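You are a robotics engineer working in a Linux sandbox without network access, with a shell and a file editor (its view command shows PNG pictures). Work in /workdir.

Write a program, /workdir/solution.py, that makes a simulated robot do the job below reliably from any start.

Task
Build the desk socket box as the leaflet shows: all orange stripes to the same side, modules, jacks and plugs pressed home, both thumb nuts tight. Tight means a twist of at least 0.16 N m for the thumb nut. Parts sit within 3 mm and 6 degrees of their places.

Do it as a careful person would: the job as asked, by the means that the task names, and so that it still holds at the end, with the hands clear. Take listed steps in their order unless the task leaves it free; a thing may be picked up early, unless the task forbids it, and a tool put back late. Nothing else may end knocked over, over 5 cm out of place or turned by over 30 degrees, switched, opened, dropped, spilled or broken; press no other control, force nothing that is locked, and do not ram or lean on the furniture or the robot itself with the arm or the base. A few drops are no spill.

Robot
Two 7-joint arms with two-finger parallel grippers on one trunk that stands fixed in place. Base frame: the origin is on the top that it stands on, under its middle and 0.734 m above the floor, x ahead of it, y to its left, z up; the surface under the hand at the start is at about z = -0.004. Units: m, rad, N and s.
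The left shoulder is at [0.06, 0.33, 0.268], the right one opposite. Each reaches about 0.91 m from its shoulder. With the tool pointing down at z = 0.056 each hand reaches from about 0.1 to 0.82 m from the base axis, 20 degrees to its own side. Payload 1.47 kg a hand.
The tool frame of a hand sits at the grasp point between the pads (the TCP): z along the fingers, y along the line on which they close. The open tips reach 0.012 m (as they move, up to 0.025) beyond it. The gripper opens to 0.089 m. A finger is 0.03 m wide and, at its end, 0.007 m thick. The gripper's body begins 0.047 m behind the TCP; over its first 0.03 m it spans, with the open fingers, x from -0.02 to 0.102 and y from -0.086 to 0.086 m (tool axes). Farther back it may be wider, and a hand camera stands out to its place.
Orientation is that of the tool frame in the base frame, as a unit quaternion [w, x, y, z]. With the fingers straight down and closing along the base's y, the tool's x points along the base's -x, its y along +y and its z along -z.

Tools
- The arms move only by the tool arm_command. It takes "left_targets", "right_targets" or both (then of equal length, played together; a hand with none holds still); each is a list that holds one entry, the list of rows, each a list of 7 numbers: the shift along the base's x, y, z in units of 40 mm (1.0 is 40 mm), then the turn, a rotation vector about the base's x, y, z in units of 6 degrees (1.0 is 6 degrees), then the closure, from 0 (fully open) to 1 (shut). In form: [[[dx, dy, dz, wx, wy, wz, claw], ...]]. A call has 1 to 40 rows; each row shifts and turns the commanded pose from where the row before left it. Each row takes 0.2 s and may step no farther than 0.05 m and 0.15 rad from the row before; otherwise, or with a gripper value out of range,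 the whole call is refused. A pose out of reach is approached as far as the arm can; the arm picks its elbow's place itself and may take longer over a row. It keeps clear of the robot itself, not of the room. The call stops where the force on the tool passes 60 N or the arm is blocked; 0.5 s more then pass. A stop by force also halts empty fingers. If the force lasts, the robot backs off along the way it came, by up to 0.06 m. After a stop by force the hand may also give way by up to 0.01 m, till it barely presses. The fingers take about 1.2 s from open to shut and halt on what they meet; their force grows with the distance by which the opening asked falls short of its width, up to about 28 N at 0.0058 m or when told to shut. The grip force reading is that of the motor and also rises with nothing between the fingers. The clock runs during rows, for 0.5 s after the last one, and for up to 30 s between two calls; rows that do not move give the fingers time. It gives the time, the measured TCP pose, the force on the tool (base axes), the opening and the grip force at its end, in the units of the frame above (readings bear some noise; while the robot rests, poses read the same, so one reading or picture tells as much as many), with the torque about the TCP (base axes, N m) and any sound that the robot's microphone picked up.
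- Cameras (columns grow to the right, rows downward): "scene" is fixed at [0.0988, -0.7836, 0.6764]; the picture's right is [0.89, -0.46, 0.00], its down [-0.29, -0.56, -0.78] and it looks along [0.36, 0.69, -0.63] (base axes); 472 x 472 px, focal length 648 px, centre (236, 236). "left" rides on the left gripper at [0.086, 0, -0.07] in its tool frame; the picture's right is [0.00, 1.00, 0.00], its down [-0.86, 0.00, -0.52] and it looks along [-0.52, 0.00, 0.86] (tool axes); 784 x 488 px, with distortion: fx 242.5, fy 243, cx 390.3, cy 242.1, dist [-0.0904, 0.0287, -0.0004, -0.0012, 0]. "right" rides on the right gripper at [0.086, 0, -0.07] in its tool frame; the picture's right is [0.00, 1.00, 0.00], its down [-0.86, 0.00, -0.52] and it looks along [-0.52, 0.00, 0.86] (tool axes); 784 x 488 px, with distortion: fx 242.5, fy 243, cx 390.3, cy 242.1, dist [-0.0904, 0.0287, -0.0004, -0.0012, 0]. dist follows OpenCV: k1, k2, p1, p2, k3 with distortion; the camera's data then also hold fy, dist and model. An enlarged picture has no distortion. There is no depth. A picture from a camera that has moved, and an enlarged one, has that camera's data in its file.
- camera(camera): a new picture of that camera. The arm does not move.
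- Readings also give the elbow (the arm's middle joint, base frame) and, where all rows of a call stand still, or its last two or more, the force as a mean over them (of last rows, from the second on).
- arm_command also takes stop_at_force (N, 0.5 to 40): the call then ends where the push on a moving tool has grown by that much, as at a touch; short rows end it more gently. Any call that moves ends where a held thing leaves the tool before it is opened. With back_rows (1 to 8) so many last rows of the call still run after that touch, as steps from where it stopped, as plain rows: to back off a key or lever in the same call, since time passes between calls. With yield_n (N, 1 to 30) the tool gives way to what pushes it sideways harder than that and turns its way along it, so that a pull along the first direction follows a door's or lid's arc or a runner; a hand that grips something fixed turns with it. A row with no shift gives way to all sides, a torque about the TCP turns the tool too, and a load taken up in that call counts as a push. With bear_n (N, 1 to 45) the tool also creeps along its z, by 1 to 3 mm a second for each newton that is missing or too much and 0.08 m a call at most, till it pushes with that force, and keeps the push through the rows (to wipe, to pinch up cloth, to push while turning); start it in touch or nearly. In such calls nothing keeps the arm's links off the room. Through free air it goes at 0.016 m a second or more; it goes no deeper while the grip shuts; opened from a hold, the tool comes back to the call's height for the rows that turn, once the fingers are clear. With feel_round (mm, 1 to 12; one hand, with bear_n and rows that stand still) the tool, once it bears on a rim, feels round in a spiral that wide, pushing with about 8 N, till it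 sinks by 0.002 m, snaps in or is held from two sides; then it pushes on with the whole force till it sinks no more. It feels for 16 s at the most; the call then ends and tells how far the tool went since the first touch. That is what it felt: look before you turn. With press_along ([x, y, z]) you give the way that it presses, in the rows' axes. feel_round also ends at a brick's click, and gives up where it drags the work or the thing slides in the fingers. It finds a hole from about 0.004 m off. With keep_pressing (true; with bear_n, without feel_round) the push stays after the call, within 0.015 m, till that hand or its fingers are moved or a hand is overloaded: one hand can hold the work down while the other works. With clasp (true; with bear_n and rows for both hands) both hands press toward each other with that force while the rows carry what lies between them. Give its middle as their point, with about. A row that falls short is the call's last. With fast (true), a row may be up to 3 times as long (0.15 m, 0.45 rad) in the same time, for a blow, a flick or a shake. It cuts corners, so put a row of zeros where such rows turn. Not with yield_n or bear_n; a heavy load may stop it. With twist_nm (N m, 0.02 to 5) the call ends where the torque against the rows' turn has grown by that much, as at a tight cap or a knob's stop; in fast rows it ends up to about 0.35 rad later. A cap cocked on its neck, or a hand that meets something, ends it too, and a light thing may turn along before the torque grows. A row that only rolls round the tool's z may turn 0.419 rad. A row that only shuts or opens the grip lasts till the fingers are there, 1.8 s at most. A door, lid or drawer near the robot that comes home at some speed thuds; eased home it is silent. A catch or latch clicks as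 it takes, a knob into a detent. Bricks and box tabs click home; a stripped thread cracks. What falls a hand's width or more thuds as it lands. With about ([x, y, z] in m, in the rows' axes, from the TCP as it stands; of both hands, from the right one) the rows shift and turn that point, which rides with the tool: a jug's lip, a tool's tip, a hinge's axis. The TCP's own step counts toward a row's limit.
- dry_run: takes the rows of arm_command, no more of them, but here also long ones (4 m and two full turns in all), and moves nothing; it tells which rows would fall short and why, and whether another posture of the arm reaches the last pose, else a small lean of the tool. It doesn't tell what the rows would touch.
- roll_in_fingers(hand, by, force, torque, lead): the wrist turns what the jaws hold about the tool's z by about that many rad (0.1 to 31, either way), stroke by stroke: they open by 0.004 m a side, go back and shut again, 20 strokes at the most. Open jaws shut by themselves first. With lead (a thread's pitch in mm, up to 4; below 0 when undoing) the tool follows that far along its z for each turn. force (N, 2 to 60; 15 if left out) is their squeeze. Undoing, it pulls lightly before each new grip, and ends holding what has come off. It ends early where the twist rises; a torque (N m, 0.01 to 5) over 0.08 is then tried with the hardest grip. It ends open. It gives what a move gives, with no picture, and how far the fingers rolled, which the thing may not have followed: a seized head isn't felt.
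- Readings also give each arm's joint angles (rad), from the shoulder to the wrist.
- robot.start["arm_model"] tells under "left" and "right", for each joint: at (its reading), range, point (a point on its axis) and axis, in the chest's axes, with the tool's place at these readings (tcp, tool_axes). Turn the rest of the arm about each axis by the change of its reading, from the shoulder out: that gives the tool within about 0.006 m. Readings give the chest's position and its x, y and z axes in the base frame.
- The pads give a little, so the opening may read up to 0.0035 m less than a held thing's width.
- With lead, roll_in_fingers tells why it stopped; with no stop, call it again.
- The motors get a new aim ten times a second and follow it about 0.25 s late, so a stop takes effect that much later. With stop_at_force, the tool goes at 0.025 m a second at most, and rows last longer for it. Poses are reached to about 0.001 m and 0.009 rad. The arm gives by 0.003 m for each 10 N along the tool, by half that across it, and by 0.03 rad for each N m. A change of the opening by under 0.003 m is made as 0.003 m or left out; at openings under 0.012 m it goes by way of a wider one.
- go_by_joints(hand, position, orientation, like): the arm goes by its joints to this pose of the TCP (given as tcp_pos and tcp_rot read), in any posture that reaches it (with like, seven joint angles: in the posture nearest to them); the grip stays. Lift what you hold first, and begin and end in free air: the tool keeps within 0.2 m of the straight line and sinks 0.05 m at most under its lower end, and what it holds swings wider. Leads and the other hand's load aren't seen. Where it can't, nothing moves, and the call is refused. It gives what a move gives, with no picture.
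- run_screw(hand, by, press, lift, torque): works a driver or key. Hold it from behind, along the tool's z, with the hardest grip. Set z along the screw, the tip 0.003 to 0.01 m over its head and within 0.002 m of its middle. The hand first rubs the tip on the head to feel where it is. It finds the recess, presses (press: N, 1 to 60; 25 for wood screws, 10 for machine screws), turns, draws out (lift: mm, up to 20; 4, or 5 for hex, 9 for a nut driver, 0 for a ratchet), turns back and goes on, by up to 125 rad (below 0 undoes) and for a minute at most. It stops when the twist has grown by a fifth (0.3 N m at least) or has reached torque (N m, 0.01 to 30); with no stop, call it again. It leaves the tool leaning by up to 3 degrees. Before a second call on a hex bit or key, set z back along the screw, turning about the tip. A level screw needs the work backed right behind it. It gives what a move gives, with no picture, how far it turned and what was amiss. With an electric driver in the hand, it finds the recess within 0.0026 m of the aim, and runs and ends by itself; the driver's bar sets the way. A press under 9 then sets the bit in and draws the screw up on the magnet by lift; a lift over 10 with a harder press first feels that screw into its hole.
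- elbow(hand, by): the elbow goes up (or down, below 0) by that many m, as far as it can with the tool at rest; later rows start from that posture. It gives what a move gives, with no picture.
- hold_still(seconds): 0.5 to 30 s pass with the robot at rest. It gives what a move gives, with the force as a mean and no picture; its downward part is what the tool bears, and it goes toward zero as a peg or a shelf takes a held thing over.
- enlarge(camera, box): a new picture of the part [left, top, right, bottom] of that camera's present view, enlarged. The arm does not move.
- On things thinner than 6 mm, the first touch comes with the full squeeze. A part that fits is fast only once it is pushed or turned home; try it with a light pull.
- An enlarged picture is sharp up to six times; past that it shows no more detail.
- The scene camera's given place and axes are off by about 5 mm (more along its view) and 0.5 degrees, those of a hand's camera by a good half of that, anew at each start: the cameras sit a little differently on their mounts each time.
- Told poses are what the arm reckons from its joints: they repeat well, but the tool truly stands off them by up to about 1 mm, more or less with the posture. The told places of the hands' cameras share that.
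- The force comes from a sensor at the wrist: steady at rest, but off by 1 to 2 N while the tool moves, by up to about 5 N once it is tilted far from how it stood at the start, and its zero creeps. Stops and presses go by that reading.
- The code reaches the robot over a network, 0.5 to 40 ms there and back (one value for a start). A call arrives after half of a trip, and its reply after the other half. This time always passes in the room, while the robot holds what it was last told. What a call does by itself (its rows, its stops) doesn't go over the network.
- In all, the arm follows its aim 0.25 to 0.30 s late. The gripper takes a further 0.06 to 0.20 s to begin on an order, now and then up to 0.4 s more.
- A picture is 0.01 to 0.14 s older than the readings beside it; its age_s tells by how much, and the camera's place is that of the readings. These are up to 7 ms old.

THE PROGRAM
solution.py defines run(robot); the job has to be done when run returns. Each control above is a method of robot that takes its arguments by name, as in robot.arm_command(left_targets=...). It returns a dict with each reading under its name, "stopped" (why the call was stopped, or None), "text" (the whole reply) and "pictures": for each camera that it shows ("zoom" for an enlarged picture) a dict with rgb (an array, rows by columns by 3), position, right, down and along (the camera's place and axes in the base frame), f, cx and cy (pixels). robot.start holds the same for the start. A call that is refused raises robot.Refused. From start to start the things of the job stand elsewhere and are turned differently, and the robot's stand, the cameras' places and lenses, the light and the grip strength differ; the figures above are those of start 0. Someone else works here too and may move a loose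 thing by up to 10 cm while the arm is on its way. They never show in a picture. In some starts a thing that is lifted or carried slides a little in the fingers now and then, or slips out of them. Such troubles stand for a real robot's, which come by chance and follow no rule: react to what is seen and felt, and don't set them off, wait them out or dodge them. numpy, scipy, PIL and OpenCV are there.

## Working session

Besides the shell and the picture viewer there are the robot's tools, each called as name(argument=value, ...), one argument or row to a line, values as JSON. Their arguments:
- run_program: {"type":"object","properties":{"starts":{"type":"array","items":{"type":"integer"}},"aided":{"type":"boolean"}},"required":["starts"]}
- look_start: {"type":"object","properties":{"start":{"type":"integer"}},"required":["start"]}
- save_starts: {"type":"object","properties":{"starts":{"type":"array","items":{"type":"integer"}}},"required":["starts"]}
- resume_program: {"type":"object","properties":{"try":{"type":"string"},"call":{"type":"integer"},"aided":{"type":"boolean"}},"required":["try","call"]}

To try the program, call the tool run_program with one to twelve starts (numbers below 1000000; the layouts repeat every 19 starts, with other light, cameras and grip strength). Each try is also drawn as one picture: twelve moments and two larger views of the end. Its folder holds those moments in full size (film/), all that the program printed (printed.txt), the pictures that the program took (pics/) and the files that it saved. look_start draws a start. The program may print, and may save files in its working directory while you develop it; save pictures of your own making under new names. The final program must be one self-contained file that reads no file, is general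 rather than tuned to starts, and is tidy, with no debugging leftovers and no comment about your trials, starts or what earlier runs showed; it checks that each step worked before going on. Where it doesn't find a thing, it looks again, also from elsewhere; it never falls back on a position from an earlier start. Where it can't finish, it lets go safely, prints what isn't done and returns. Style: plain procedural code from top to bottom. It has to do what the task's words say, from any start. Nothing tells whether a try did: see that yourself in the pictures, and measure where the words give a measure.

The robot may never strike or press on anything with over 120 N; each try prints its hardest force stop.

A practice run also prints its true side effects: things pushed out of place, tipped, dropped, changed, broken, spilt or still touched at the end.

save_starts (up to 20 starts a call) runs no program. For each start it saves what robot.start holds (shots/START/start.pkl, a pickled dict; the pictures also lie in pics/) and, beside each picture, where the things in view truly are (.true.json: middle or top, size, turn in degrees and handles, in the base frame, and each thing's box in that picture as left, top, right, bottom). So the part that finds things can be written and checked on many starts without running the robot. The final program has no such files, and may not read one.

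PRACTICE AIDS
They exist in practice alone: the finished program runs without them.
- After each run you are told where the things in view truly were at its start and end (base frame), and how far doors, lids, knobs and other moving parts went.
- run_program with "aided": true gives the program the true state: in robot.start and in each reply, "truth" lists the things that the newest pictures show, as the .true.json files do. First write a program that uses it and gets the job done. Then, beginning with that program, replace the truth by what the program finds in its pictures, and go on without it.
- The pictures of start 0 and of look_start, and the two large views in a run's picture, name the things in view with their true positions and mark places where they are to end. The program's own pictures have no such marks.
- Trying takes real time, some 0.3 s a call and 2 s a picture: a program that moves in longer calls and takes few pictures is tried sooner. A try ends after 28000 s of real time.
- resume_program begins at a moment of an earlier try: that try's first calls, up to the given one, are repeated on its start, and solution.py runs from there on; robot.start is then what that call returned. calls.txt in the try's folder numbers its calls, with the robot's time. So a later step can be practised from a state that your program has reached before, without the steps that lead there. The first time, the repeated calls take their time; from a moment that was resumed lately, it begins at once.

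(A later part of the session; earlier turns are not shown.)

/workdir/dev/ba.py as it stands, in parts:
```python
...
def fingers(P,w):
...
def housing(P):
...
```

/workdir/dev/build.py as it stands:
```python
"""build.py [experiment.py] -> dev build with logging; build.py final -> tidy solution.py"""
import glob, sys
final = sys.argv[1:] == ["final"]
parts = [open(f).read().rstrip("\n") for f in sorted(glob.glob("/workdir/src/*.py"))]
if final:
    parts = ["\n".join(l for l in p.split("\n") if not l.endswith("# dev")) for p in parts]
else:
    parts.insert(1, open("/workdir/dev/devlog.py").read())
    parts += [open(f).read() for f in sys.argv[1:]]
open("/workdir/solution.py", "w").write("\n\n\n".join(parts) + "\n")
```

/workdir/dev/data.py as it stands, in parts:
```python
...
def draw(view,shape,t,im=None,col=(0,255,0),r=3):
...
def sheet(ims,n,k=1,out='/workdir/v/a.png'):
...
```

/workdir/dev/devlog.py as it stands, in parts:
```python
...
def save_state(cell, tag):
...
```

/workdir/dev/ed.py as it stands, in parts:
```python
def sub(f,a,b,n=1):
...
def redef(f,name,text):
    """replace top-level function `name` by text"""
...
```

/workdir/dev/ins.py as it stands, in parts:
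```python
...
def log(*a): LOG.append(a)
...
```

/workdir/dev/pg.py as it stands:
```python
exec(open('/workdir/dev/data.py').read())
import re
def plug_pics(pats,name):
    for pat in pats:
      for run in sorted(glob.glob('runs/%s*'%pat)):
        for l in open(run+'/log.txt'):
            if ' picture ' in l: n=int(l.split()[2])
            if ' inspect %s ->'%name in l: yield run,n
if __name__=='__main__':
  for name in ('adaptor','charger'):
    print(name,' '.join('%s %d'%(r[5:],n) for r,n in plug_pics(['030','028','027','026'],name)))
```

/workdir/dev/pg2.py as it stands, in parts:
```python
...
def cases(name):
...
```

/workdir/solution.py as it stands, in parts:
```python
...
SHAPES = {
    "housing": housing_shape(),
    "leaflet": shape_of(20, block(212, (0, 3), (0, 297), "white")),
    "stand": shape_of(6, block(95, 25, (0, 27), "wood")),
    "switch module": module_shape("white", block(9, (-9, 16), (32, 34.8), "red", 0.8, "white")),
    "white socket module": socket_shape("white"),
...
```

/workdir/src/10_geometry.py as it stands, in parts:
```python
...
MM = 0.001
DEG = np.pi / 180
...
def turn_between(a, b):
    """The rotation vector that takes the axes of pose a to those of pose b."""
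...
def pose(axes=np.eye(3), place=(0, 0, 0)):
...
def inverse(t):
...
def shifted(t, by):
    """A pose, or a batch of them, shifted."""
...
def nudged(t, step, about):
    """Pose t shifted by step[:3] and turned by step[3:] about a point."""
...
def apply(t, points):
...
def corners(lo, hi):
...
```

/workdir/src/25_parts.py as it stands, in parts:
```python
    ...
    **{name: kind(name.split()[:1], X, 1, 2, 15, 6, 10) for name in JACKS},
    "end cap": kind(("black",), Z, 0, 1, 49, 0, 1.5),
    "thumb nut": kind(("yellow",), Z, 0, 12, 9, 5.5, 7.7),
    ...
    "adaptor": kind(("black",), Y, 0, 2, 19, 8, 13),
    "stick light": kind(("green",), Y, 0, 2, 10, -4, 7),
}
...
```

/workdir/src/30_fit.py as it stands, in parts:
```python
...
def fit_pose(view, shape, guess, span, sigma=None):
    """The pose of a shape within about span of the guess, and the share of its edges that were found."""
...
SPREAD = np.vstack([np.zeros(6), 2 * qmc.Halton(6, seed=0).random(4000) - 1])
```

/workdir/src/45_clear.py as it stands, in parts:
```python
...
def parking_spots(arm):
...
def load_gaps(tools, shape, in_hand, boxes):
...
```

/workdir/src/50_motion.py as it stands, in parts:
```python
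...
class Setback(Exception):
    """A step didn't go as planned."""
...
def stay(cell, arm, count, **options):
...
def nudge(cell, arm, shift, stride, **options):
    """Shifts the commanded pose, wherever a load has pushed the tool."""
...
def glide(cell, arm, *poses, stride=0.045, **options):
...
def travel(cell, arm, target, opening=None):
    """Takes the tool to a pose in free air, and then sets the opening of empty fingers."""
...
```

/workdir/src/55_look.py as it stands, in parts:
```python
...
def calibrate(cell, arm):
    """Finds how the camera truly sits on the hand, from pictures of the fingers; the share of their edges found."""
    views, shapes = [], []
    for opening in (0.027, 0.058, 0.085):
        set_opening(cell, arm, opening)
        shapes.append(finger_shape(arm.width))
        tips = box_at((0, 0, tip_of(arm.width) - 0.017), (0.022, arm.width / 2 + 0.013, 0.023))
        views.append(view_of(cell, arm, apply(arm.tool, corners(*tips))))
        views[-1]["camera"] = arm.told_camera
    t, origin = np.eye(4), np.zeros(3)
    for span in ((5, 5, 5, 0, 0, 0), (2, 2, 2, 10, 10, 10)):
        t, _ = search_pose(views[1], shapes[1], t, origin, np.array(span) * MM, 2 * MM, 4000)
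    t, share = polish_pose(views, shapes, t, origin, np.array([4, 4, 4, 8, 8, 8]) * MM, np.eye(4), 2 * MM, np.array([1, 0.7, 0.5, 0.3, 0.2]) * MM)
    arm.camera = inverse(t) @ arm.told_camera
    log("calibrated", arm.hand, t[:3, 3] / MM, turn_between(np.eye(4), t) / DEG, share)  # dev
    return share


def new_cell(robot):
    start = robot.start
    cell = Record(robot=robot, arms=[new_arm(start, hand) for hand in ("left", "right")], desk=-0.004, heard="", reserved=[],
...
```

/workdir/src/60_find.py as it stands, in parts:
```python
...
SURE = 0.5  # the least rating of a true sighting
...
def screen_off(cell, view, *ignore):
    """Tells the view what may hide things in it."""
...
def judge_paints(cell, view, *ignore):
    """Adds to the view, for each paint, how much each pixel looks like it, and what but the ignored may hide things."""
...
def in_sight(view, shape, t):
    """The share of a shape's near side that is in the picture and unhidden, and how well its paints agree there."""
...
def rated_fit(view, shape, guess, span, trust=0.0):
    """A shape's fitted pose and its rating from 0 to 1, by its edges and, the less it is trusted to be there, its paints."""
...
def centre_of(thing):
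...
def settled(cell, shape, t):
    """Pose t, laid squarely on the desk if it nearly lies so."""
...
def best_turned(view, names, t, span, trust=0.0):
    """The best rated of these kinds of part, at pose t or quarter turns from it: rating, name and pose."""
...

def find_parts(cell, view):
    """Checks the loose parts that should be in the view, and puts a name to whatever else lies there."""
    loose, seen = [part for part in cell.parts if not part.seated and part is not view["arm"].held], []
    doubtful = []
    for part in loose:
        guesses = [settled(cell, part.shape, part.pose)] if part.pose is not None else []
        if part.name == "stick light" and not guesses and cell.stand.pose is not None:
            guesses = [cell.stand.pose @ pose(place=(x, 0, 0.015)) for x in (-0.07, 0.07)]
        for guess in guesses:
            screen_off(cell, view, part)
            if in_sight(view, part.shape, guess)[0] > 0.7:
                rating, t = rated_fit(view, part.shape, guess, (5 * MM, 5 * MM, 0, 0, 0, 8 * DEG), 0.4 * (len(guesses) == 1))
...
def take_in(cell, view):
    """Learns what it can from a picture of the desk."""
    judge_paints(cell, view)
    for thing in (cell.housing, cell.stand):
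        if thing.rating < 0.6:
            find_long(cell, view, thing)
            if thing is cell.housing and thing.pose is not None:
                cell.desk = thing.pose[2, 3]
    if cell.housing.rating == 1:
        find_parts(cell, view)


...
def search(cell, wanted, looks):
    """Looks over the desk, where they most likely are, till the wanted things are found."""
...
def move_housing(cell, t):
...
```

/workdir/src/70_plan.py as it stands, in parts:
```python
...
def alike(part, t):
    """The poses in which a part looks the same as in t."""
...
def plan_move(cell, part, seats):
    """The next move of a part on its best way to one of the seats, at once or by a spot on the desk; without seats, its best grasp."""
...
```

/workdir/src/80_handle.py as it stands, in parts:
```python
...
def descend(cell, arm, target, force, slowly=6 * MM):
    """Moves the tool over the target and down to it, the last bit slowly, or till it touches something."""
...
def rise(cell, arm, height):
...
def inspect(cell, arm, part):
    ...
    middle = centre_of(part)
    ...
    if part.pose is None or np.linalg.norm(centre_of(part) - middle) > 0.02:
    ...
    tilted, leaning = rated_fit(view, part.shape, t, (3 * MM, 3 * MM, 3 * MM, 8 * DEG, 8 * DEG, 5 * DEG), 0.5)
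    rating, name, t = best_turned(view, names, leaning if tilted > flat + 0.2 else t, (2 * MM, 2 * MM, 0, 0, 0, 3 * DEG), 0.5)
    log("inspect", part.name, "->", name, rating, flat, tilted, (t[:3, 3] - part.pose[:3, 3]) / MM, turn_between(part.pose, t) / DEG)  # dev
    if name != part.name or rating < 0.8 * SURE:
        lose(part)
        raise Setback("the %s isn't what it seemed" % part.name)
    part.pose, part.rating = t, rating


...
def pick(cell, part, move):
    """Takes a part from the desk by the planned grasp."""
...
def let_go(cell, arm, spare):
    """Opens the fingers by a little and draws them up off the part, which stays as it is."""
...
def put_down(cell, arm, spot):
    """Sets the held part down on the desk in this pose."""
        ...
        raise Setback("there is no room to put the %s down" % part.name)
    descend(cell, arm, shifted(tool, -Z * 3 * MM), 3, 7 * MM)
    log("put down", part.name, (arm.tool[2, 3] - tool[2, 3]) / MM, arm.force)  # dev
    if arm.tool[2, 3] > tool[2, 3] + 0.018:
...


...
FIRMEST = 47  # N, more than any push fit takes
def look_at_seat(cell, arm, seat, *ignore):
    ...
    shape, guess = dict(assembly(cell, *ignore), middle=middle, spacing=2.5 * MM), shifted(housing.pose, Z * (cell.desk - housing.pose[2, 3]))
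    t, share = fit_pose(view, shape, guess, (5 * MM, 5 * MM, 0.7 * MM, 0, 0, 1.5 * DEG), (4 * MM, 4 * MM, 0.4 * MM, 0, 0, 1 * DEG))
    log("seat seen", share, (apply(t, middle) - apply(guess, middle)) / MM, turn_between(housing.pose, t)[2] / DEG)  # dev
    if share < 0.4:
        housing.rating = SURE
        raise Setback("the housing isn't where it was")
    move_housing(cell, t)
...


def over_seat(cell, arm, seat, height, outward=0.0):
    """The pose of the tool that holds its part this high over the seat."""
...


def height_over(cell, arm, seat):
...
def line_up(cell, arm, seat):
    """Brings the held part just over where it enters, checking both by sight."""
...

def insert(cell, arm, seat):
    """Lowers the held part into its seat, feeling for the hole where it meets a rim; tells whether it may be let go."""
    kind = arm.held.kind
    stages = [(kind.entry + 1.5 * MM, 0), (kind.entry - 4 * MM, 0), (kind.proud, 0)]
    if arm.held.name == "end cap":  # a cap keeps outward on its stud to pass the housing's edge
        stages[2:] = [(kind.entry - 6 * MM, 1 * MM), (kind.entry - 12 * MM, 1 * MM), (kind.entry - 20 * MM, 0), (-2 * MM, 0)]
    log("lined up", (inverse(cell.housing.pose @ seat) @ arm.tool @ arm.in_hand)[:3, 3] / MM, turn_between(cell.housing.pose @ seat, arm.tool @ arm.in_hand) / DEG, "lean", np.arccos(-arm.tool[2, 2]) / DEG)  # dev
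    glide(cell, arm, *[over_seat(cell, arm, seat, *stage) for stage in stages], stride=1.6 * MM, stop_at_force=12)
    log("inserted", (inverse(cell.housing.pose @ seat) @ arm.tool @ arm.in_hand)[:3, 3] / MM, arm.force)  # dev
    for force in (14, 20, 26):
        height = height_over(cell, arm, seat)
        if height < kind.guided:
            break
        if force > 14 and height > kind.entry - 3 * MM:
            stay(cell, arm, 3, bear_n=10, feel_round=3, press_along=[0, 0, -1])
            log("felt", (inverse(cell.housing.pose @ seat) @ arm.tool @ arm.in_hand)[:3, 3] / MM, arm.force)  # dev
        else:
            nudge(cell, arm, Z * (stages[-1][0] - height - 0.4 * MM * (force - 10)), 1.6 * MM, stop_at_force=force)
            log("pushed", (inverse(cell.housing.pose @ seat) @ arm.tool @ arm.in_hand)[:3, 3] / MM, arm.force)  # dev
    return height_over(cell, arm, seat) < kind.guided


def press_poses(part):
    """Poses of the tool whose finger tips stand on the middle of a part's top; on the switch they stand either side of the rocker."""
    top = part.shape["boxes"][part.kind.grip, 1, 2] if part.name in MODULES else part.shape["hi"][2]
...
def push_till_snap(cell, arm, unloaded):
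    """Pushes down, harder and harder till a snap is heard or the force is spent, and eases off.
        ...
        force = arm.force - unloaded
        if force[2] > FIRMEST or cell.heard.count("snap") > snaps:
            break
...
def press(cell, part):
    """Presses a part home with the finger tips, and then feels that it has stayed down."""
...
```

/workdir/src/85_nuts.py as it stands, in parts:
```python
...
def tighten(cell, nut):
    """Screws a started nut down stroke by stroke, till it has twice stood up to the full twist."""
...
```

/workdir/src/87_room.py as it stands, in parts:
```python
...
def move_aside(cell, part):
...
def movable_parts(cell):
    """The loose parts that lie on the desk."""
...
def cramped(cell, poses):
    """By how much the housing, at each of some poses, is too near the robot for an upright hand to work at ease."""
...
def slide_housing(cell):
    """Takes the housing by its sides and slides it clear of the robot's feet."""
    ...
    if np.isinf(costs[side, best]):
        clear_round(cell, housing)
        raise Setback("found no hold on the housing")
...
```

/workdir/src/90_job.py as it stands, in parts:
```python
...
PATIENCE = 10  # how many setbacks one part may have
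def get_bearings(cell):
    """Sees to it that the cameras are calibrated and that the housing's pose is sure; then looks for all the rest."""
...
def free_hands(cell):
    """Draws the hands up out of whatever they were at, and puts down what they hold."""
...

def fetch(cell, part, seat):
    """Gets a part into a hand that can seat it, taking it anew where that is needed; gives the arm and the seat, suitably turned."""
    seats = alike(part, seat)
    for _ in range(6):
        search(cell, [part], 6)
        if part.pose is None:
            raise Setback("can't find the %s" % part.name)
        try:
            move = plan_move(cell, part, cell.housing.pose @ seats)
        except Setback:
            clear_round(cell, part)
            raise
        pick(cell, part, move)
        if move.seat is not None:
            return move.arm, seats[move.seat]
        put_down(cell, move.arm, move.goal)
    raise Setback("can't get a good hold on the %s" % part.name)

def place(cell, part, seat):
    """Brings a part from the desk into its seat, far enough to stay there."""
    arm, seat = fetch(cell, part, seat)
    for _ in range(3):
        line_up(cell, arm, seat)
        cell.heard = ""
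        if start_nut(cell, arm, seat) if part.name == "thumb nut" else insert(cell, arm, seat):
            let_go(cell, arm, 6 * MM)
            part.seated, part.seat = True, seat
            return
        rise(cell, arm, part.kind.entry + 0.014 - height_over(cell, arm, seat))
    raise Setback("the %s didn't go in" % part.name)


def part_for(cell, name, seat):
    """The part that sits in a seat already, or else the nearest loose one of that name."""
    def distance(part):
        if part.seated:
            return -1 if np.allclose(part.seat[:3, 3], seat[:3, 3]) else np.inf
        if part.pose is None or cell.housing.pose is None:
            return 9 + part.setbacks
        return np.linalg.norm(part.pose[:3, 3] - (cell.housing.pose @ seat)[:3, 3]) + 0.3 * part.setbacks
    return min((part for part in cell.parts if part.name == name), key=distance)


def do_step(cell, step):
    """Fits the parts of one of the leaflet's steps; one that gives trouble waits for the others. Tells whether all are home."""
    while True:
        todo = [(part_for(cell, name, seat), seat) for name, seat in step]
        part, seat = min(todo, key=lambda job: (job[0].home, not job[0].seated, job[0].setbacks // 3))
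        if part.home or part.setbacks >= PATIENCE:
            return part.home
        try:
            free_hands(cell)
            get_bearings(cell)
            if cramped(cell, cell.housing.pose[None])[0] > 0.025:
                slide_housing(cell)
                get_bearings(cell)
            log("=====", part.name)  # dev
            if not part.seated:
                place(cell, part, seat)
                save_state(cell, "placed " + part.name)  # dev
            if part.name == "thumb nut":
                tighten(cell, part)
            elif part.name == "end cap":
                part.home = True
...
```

View /workdir/v/a.png

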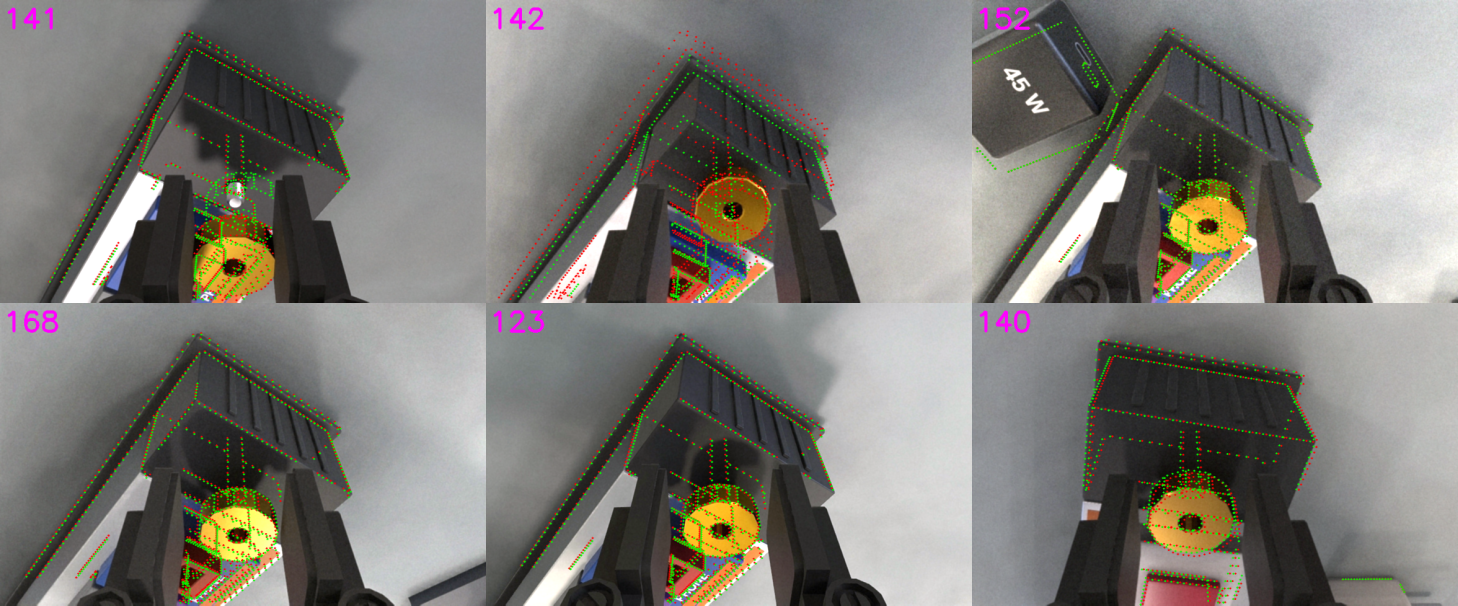

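```bash
cd /workdir; grep -h "calibrated" runs/0{1,2,3}*/log.txt | awk '{printf "%.2f ",$NF}' | tr ' ' '\n' | sort | head -8 | tr '\n' ' '; python3 - <<'E'
exec(open('/workdir/dev/ed.py').read())
# inspect: wider tries
sub('80','''    rating, name, t = best_turned(view, names, leaning if tilted > flat + 0.2 else t, (2 * MM, 2 * MM, 0, 0, 0, 3 * DEG), 0.5)
''','''    rating, name, t = best_turned(view, names, leaning if tilted > flat + 0.2 else t, (2 * MM, 2 * MM, 0, 0, 0, 3 * DEG), 0.5)
    for shift in corners((-6 * MM, -6 * MM, 0), (6 * MM, 6 * MM, 0))[::2] if rating < 0.7 else []:
        other = best_turned(view, [name], shifted(settled(cell, part.shape, part.pose), shift), (6 * MM, 6 * MM, 0, 0, 0, 10 * DEG), 0.5)
        if other[0] > rating + 0.1:
            rating, name, t = other
''')
# put down: firm till near the desk
sub('80','''    descend(cell, arm, shifted(tool, -Z * 3 * MM), 3, 7 * MM)
''','''    for force in (3, 5):
        if arm.tool[2, 3] > tool[2, 3] + 3 * MM:
            descend(cell, arm, shifted(tool, -Z * 3 * MM), force, 7 * MM)
''')
# look_at_seat: more starts
sub('80','''    t, share = fit_pose(view, shape, guess, (5 * MM, 5 * MM, 0.7 * MM, 0, 0, 1.5 * DEG), (4 * MM, 4 * MM, 0.4 * MM, 0, 0, 1 * DEG))
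''','''    span, sigma = (5 * MM, 5 * MM, 0.7 * MM, 0, 0, 1.5 * DEG), (4 * MM, 4 * MM, 0.4 * MM, 0, 0, 1 * DEG)
    t, share = fit_pose(view, shape, guess, span, sigma)
    for step in SPREAD[1:25] * (0.012, 0.012, 0, 0, 0, 3 * DEG) if share < 0.7 else []:
        other, better = fit_pose(view, shape, nudged(guess, step, apply(guess, middle)), span, sigma)
        if better > share + 0.03:
            t, share = other, better
''')
sub('80','''        housing.rating = SURE
        raise Setback("the housing isn't where it was")''','''        raise Setback("the housing isn't where it was")''')
redef('80','insert','''
def insert(cell, arm, seat):
    """Lowers the held part into its seat, feeling for the hole where it meets a rim; tells whether it may be let go."""
    kind, unloaded = arm.held.kind, arm.force
    log("lined up", (inverse(cell.housing.pose @ seat) @ arm.tool @ arm.in_hand)[:3, 3] / MM, turn_between(cell.housing.pose @ seat, arm.tool @ arm.in_hand) / DEG, "lean", np.arccos(-arm.tool[2, 2]) / DEG)  # dev
    stages = kind.entry + 1.5 * MM, kind.entry - 4 * MM, kind.proud
    glide(cell, arm, *[over_seat(cell, arm, seat, height) for height in stages], stride=1.6 * MM, stop_at_force=12)
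    log("inserted", (inverse(cell.housing.pose @ seat) @ arm.tool @ arm.in_hand)[:3, 3] / MM, arm.force)  # dev
    for force in (14, 20, 26):
        height = height_over(cell, arm, seat)
        if height < kind.guided:
            break
        if force > 14 and height > 0.78 * kind.entry:
            stay(cell, arm, 3, bear_n=10, feel_round=3, press_along=[0, 0, -1])
            log("felt", (inverse(cell.housing.pose @ seat) @ arm.tool @ arm.in_hand)[:3, 3] / MM, arm.force)  # dev
        else:
            nudge(cell, arm, Z * (kind.proud - height - 0.4 * MM * (force - 10)), 1.6 * MM, stop_at_force=force)
            log("pushed", (inverse(cell.housing.pose @ seat) @ arm.tool @ arm.in_hand)[:3, 3] / MM, arm.force)  # dev
    if height_over(cell, arm, seat) > kind.guided:
        return False
    if arm.held.name == "stick light":  # it is too slim to stand under a finger tip
        push_till_snap(cell, arm, unloaded)
    return True
''')
redef('80','over_seat','''
def over_seat(cell, arm, seat, height):
    """The pose of the tool that holds its part this high over the seat."""
    return shifted(cell.housing.pose @ seat, Z * height) @ inverse(arm.in_hand)
''')
sub('25','kind(("black",), Z, 0, 1, 49, 0, 1.5)','kind(("black",), Z, 0, 1, 49, -1, 1.5)')
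sub('25','kind(("green",), Y, 0, 2, 10, -4, 7)','kind(("green",), Y, 0, 2, 10, 0, 7)')
sub('80','''        if force[2] > FIRMEST or cell.heard.count("snap") > snaps:''','''        if force[2] > FIRMEST or cell.heard.count("snap") > snaps or arm.tool[2, 3] < start[2] - 0.018:''')
# parts lost at their seats, stand found anew
sub('60','''def find_parts(cell, view):
    """Checks the loose parts that should be in the view, and puts a name to whatever else lies there."""
    loose, seen = [part for part in cell.parts if not part.seated and part is not view["arm"].held], []
''','''def find_in_seat(cell, view, part):
    """Looks whether a missing part is in the seat that it was last brought to."""
    home, span = cell.housing.pose @ part.seat, (2 * MM, 2 * MM, 2 * MM, 0, 0, 3 * DEG)
    screen_off(cell, view)
    rating = max(rated_fit(view, part.shape, shifted(home, Z * height), span)[0] for height in np.arange(0, part.kind.guided, 3 * MM))
    log("  in seat", part.name, rating)  # dev
    if rating > SURE:
        part.pose, part.rating, part.seated = home, rating, True


def find_parts(cell, view):
    """Checks the loose parts that should be in the view, and puts a name to whatever else lies there."""
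    for part in cell.parts:
        if part.pose is None and part.seat is not None and part is not view["arm"].held:
            find_in_seat(cell, view, part)
    loose, seen = [part for part in cell.parts if not part.seated and part is not view["arm"].held], []
''')
sub('60','''    judge_paints(cell, view)
    for thing in (cell.housing, cell.stand):
''','''    judge_paints(cell, view)
    if any(part.name == "stick light" and part.pose is None and part is not view["arm"].held for part in cell.parts):
        cell.stand.rating = min(cell.stand.rating, SURE)
    for thing in (cell.housing, cell.stand):
''')
redef('87','clear_round','''
def clear_round(cell, place, *keep):
    """Moves one of the parts nearest to a hemmed-in place aside."""
    apart = {part: np.linalg.norm(centre_of(part) - place) for part in movable_parts(cell) if part not in keep}
    if min(apart.values(), default=1) < 0.13:
        move_aside(cell, min(apart, key=lambda part: apart[part] * cell.dice.uniform(1, 1.5)))


def clear_seat(cell, part, seat):
    """Moves aside what reaches into the room that a part is to take."""
    room = [(cell.housing.pose @ seat, box, 0) for box in part.shape["boxes"]]
    for other in movable_parts(cell):
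        if other is not part and other.pose is not None and load_gaps(other.pose[None], other.shape, np.eye(4), room)[0] < 4 * MM:
            move_aside(cell, other)
''')
sub('87','clear_round(cell, housing)','clear_round(cell, centre_of(housing))')
redef('90','fetch','''
def fetch(cell, part, seat):
    """Gets a part into a hand that can seat it, taking it anew where that is needed; gives the arm and the seat, suitably turned."""
    seats = alike(part, seat)
    for _ in range(6):
        try:
            move = plan_move(cell, part, cell.housing.pose @ seats)
        except Setback:
            clear_round(cell, apply(cell.housing.pose, seat[:3, 3]) if part.setbacks % 2 else centre_of(part), part)
            raise
        pick(cell, part, move)
        if move.seat is not None:
            return move.arm, seats[move.seat]
        put_down(cell, move.arm, move.goal)
    raise Setback("can't get a good hold on the %s" % part.name)
''')
redef('90','place','''
def place(cell, part, seat):
    """Brings a part from the desk into its seat, far enough to stay there."""
    arm, part.seat = fetch(cell, part, seat)
    for _ in range(3):
        line_up(cell, arm, part.seat)
        cell.heard = ""
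        if (start_nut if part.name == "thumb nut" else insert)(cell, arm, part.seat):
            part.seated = True
            return let_go(cell, arm, 6 * MM)
        rise(cell, arm, part.kind.entry + 0.014 - height_over(cell, arm, part.seat))
    raise Setback("the %s didn't go in" % part.name)


def fit(cell, part, seat):
    """Does all that is still needed to get a part home in its seat."""
    free_hands(cell)
    get_bearings(cell)
    if cramped(cell, cell.housing.pose[None])[0] > 0.025:
        slide_housing(cell)
        get_bearings(cell)
    log("=====", part.name)  # dev
    clear_seat(cell, part, seat)
    search(cell, [part], 6)
    if part.pose is None:
        raise Setback("can't find the %s" % part.name)
    if not part.seated:
        place(cell, part, seat)
        save_state(cell, "placed " + part.name)  # dev
    if part.name == "thumb nut":
        tighten(cell, part)
    elif part.name == "end cap":
        part.home = True
    else:
        press(cell, part)
    move_housing(cell, cell.housing.pose)
''')
redef('90','do_step','''
def do_step(cell, step):
    """Fits the parts of one of the leaflet's steps; one that gives trouble waits for the others. Tells whether all are home."""
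    while True:
        todo = [(part_for(cell, name, seat), seat) for name, seat in step]
        part, seat = min(todo, key=lambda job: (job[0].home, not job[0].seated, job[0].setbacks // 3))
        if part.home or part.setbacks >= PATIENCE:
            return part.home
        try:
            fit(cell, part, seat)
            for arm in cell.arms:
                arm.failed.clear()
            save_state(cell, "done " + part.name)  # dev
        except (Setback, cell.robot.Refused) as setback:
            log("SETBACK", setback)  # dev
            part.setbacks += 1
            if part.seat is not None:
                cell.housing.rating = min(cell.housing.rating, SURE)
            save_state(cell, "setback " + part.name)  # dev
''')
E
echo; python3 dev/ins.py 030 'adaptor|charger'
```

```text
0.46 0.89 0.90 0.93 0.93 0.94 0.94 0.94 
charger 68 73 79 81 [33:175  0.70 0.58 0.58 180] 82 77 84 86 [38:181  0.49 0.49 0.65 2] 74
adaptor 82 [30:166  0.53 0.52 0.41 2] 81 [32:172  0.58 0.30 0.32 89] 69 65 65 83 79 [33:192  0.52 0.51 0.49 1] 83 77 88 86 91
```

```bash
cd /workdir; grep "calibrated.* 0\.4" runs/0{1,2,3}*/log.txt | cut -c1-150; cat > /tmp/t.py <<'E'
exec(open('/workdir/dev/pg2.py').read().split("if __name__=='__main__':\n  for name,base")[0])
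sh=SHAPES['charger']; ims=[]
for r,n,c,v,t in cases('charger'):
    if (r,n)==('38',181):
        R=[rated_fit(v,sh,t@pose(place=Z*d*MM),(4*MM,4*MM,0,0,0,6*DEG),.5) for d in range(-20,21,4)]; print([round(r[0],2) for r in R]); s,t2=max(R,key=lambda x:x[0]); print(inverse(t)@t2, in_sight(v,sh,t2))
        ims+=[draw(v,sh,t,r=5),draw(v,sh,t2,r=5)]
sheet(ims,2,.7)
E
python3 /tmp/t.py
```

```text
runs/011_start3/log.txt:  47.3 calibrated right [ 0.451 -0.552  0.942] [-0.137 -0.038 -0.056] 0.9843
runs/012_start14/log.txt:  18.6 calibrated left [ 0.494 -0.909 -3.081] [0.002 0.374 0.232] 0.983
runs/012_start3/log.txt:  51.4 calibrated right [ 0.474 -0.547  0.929] [-0.138 -0.034 -0.049] 0.9848
runs/012_start5/log.txt:  48.5 calibrated right [-0.283  5.856  0.598] [-0.031 -0.189 -0.201] 0.4619
runs/013_start7/log.txt:  12.1 calibrated left [-0.746  2.475  1.493] [0.04  0.412 0.084] 0.9829
runs/028_start24/log.txt:  10.9 calibrated left [-1.296 -0.769 -1.997] [-0.058  0.42   0.138] 1.0
runs/030_start30/log.txt:  15.6 calibrated right [-0.456  1.179  0.44 ] [-0.255 -0.273 -0.067] 0.9943
[np.float64(0.09), np.float64(0.13), np.float64(0.31), np.float64(0.38), np.float64(0.49), np.float64(0.49), np.float64(0.54), np.float64(0.47), np.float64(0.47), np.float64(0.47), np.float64(0.4)]
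[[ 0.999  0.002  0.032 -0.005]
 [-0.002  1.    -0.001  0.001]
 [-0.032  0.001  0.999  0.005]
 [ 0.     0.     0.     1.   ]] (np.float64(0.8951482763866574), np.float64(0.858760723698321))
```

View /workdir/v/a.png

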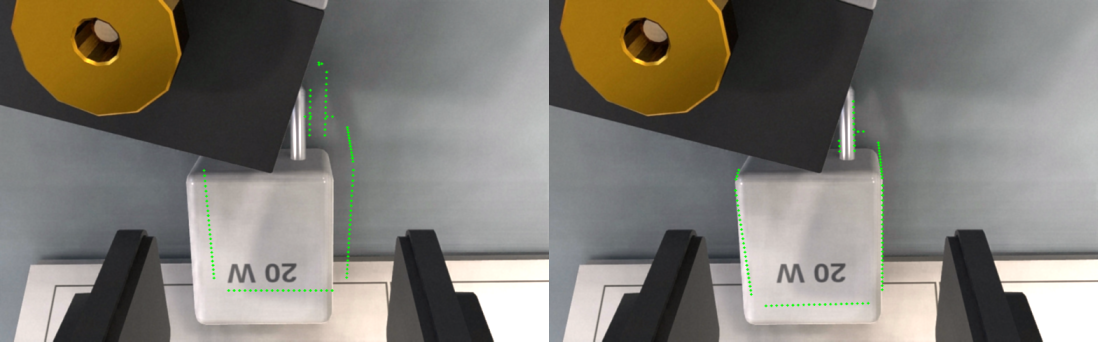

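```bash
cd /workdir; python3 - <<'E'
exec(open('/workdir/dev/ed.py').read())
sub('55','''from pictures of the fingers; the share of their edges found."""''','''from pictures of the fingers."""''')
sub('55','''    arm.camera = inverse(t) @ arm.told_camera
    log("calibrated", arm.hand, t[:3, 3] / MM, turn_between(np.eye(4), t) / DEG, share)  # dev
    return share
''','''    log("calibrated", arm.hand, t[:3, 3] / MM, turn_between(np.eye(4), t) / DEG, share)  # dev
    if share < 0.7:
        travel(cell, arm, cell.dice.choice(parking_spots(arm)))
        raise Setback("can't make out the %s fingers" % arm.hand)
    arm.camera = inverse(t) @ arm.told_camera
''')
E
python3 dev/build.py dev/e_run.py; cat dev/fake.py | head -70; time python3 dev/fake.py 8 2>&1 | tail -5 | cut -c1-300
```

```text
"""Kinematic stand-in for the robot: catches coding slips before a real try."""
import sys, pickle, os, numpy as np
ns={}; exec(compile(open('/workdir/solution.py').read(),'solution.py','exec'),ns); globals().update({k:v for k,v in ns.items() if k[0]!='_'})
class Fake:
    class Refused(Exception): pass
    def __init__(s,n):
        s.start=pickle.load(open(f'/workdir/shots/{n}/start.pkl','rb')); s.c=Record(heard="",arms=[new_arm(s.start,h) for h in('left','right')]); note(s.c,s.start); s.t=0
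        s.K={a.hand:inverse(a.tool)@camera_pose(s.start['pictures'][a.hand]) for a in s.c.arms}
    def reply(s):
        r=dict(stopped=None,text='',time=s.t)
        for a in s.c.arms:
            h=a.hand; r.update({h+'_tcp_pos':a.tool[:3,3],h+'_tcp_rot':np.roll(Rotation.from_matrix(a.tool[:3,:3]).as_quat(),1),h+'_force':[0,0,0],h+'_moment':[0,0,0],h+'_gripper_width':a.width,h+'_joint angles':a.q})
        return r
    def arm_command(s,**k):
        for a in s.c.arms:
            for r in k.get(a.hand+'_targets',[[]])[0]:
                r=np.array(r); assert np.linalg.norm(r[:3])*.04<=.05 and np.linalg.norm(r[3:6])*6*DEG<=.15
                a.tool=pose(turn(r[3:6]*6*DEG)@a.tool[:3,:3],a.tool[:3,3]+r[:3]*.04); a.width=WIDEST*(1-r[6]); s.t+=.2
            a.q=joints_for(a,a.tool[None],a.q)[0][0]
        return s.reply()
    def go_by_joints(s,hand,position,orientation,like):
        a=[a for a in s.c.arms if a.hand==hand][0]; a.tool=pose(Rotation.from_quat(np.roll(orientation,-1)).as_matrix(),position); s.t+=.8+1.1*np.abs(a.q-like).max(); a.q=np.array(like); return s.reply()
    def hold_still(s,seconds): return s.reply()
    def enlarge(s,camera,box):
        a=[a for a in s.c.arms if a.hand==camera][0]; c=a.tool@s.K[camera]; k=784/(box[2]-box[0])
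        return dict(pictures=dict(zoom=dict(rgb=np.full((488,784,3),100,np.uint8),position=c[:3,3],right=c[:3,0],down=c[:3,1],along=c[:3,2],f=242*k,cx=(390-box[0])*k,cy=(242-box[1])*k)))
os.makedirs('/tmp/fake',exist_ok=True); os.chdir('/tmp/fake'); os.system('rm -f log.txt views.pkl')
for n in sys.argv[1:]: log('START',n); run(Fake(int(n)))
Not done: switch module, white socket module, red socket module, charging module, data module, phone module, yellow jack, green jack, purple jack, red jack, end cap, end cap, thumb nut, thumb nut, charger, adaptor, stick light
real	0m4.841s
user	0m8.572s
sys	0m0.247s
```

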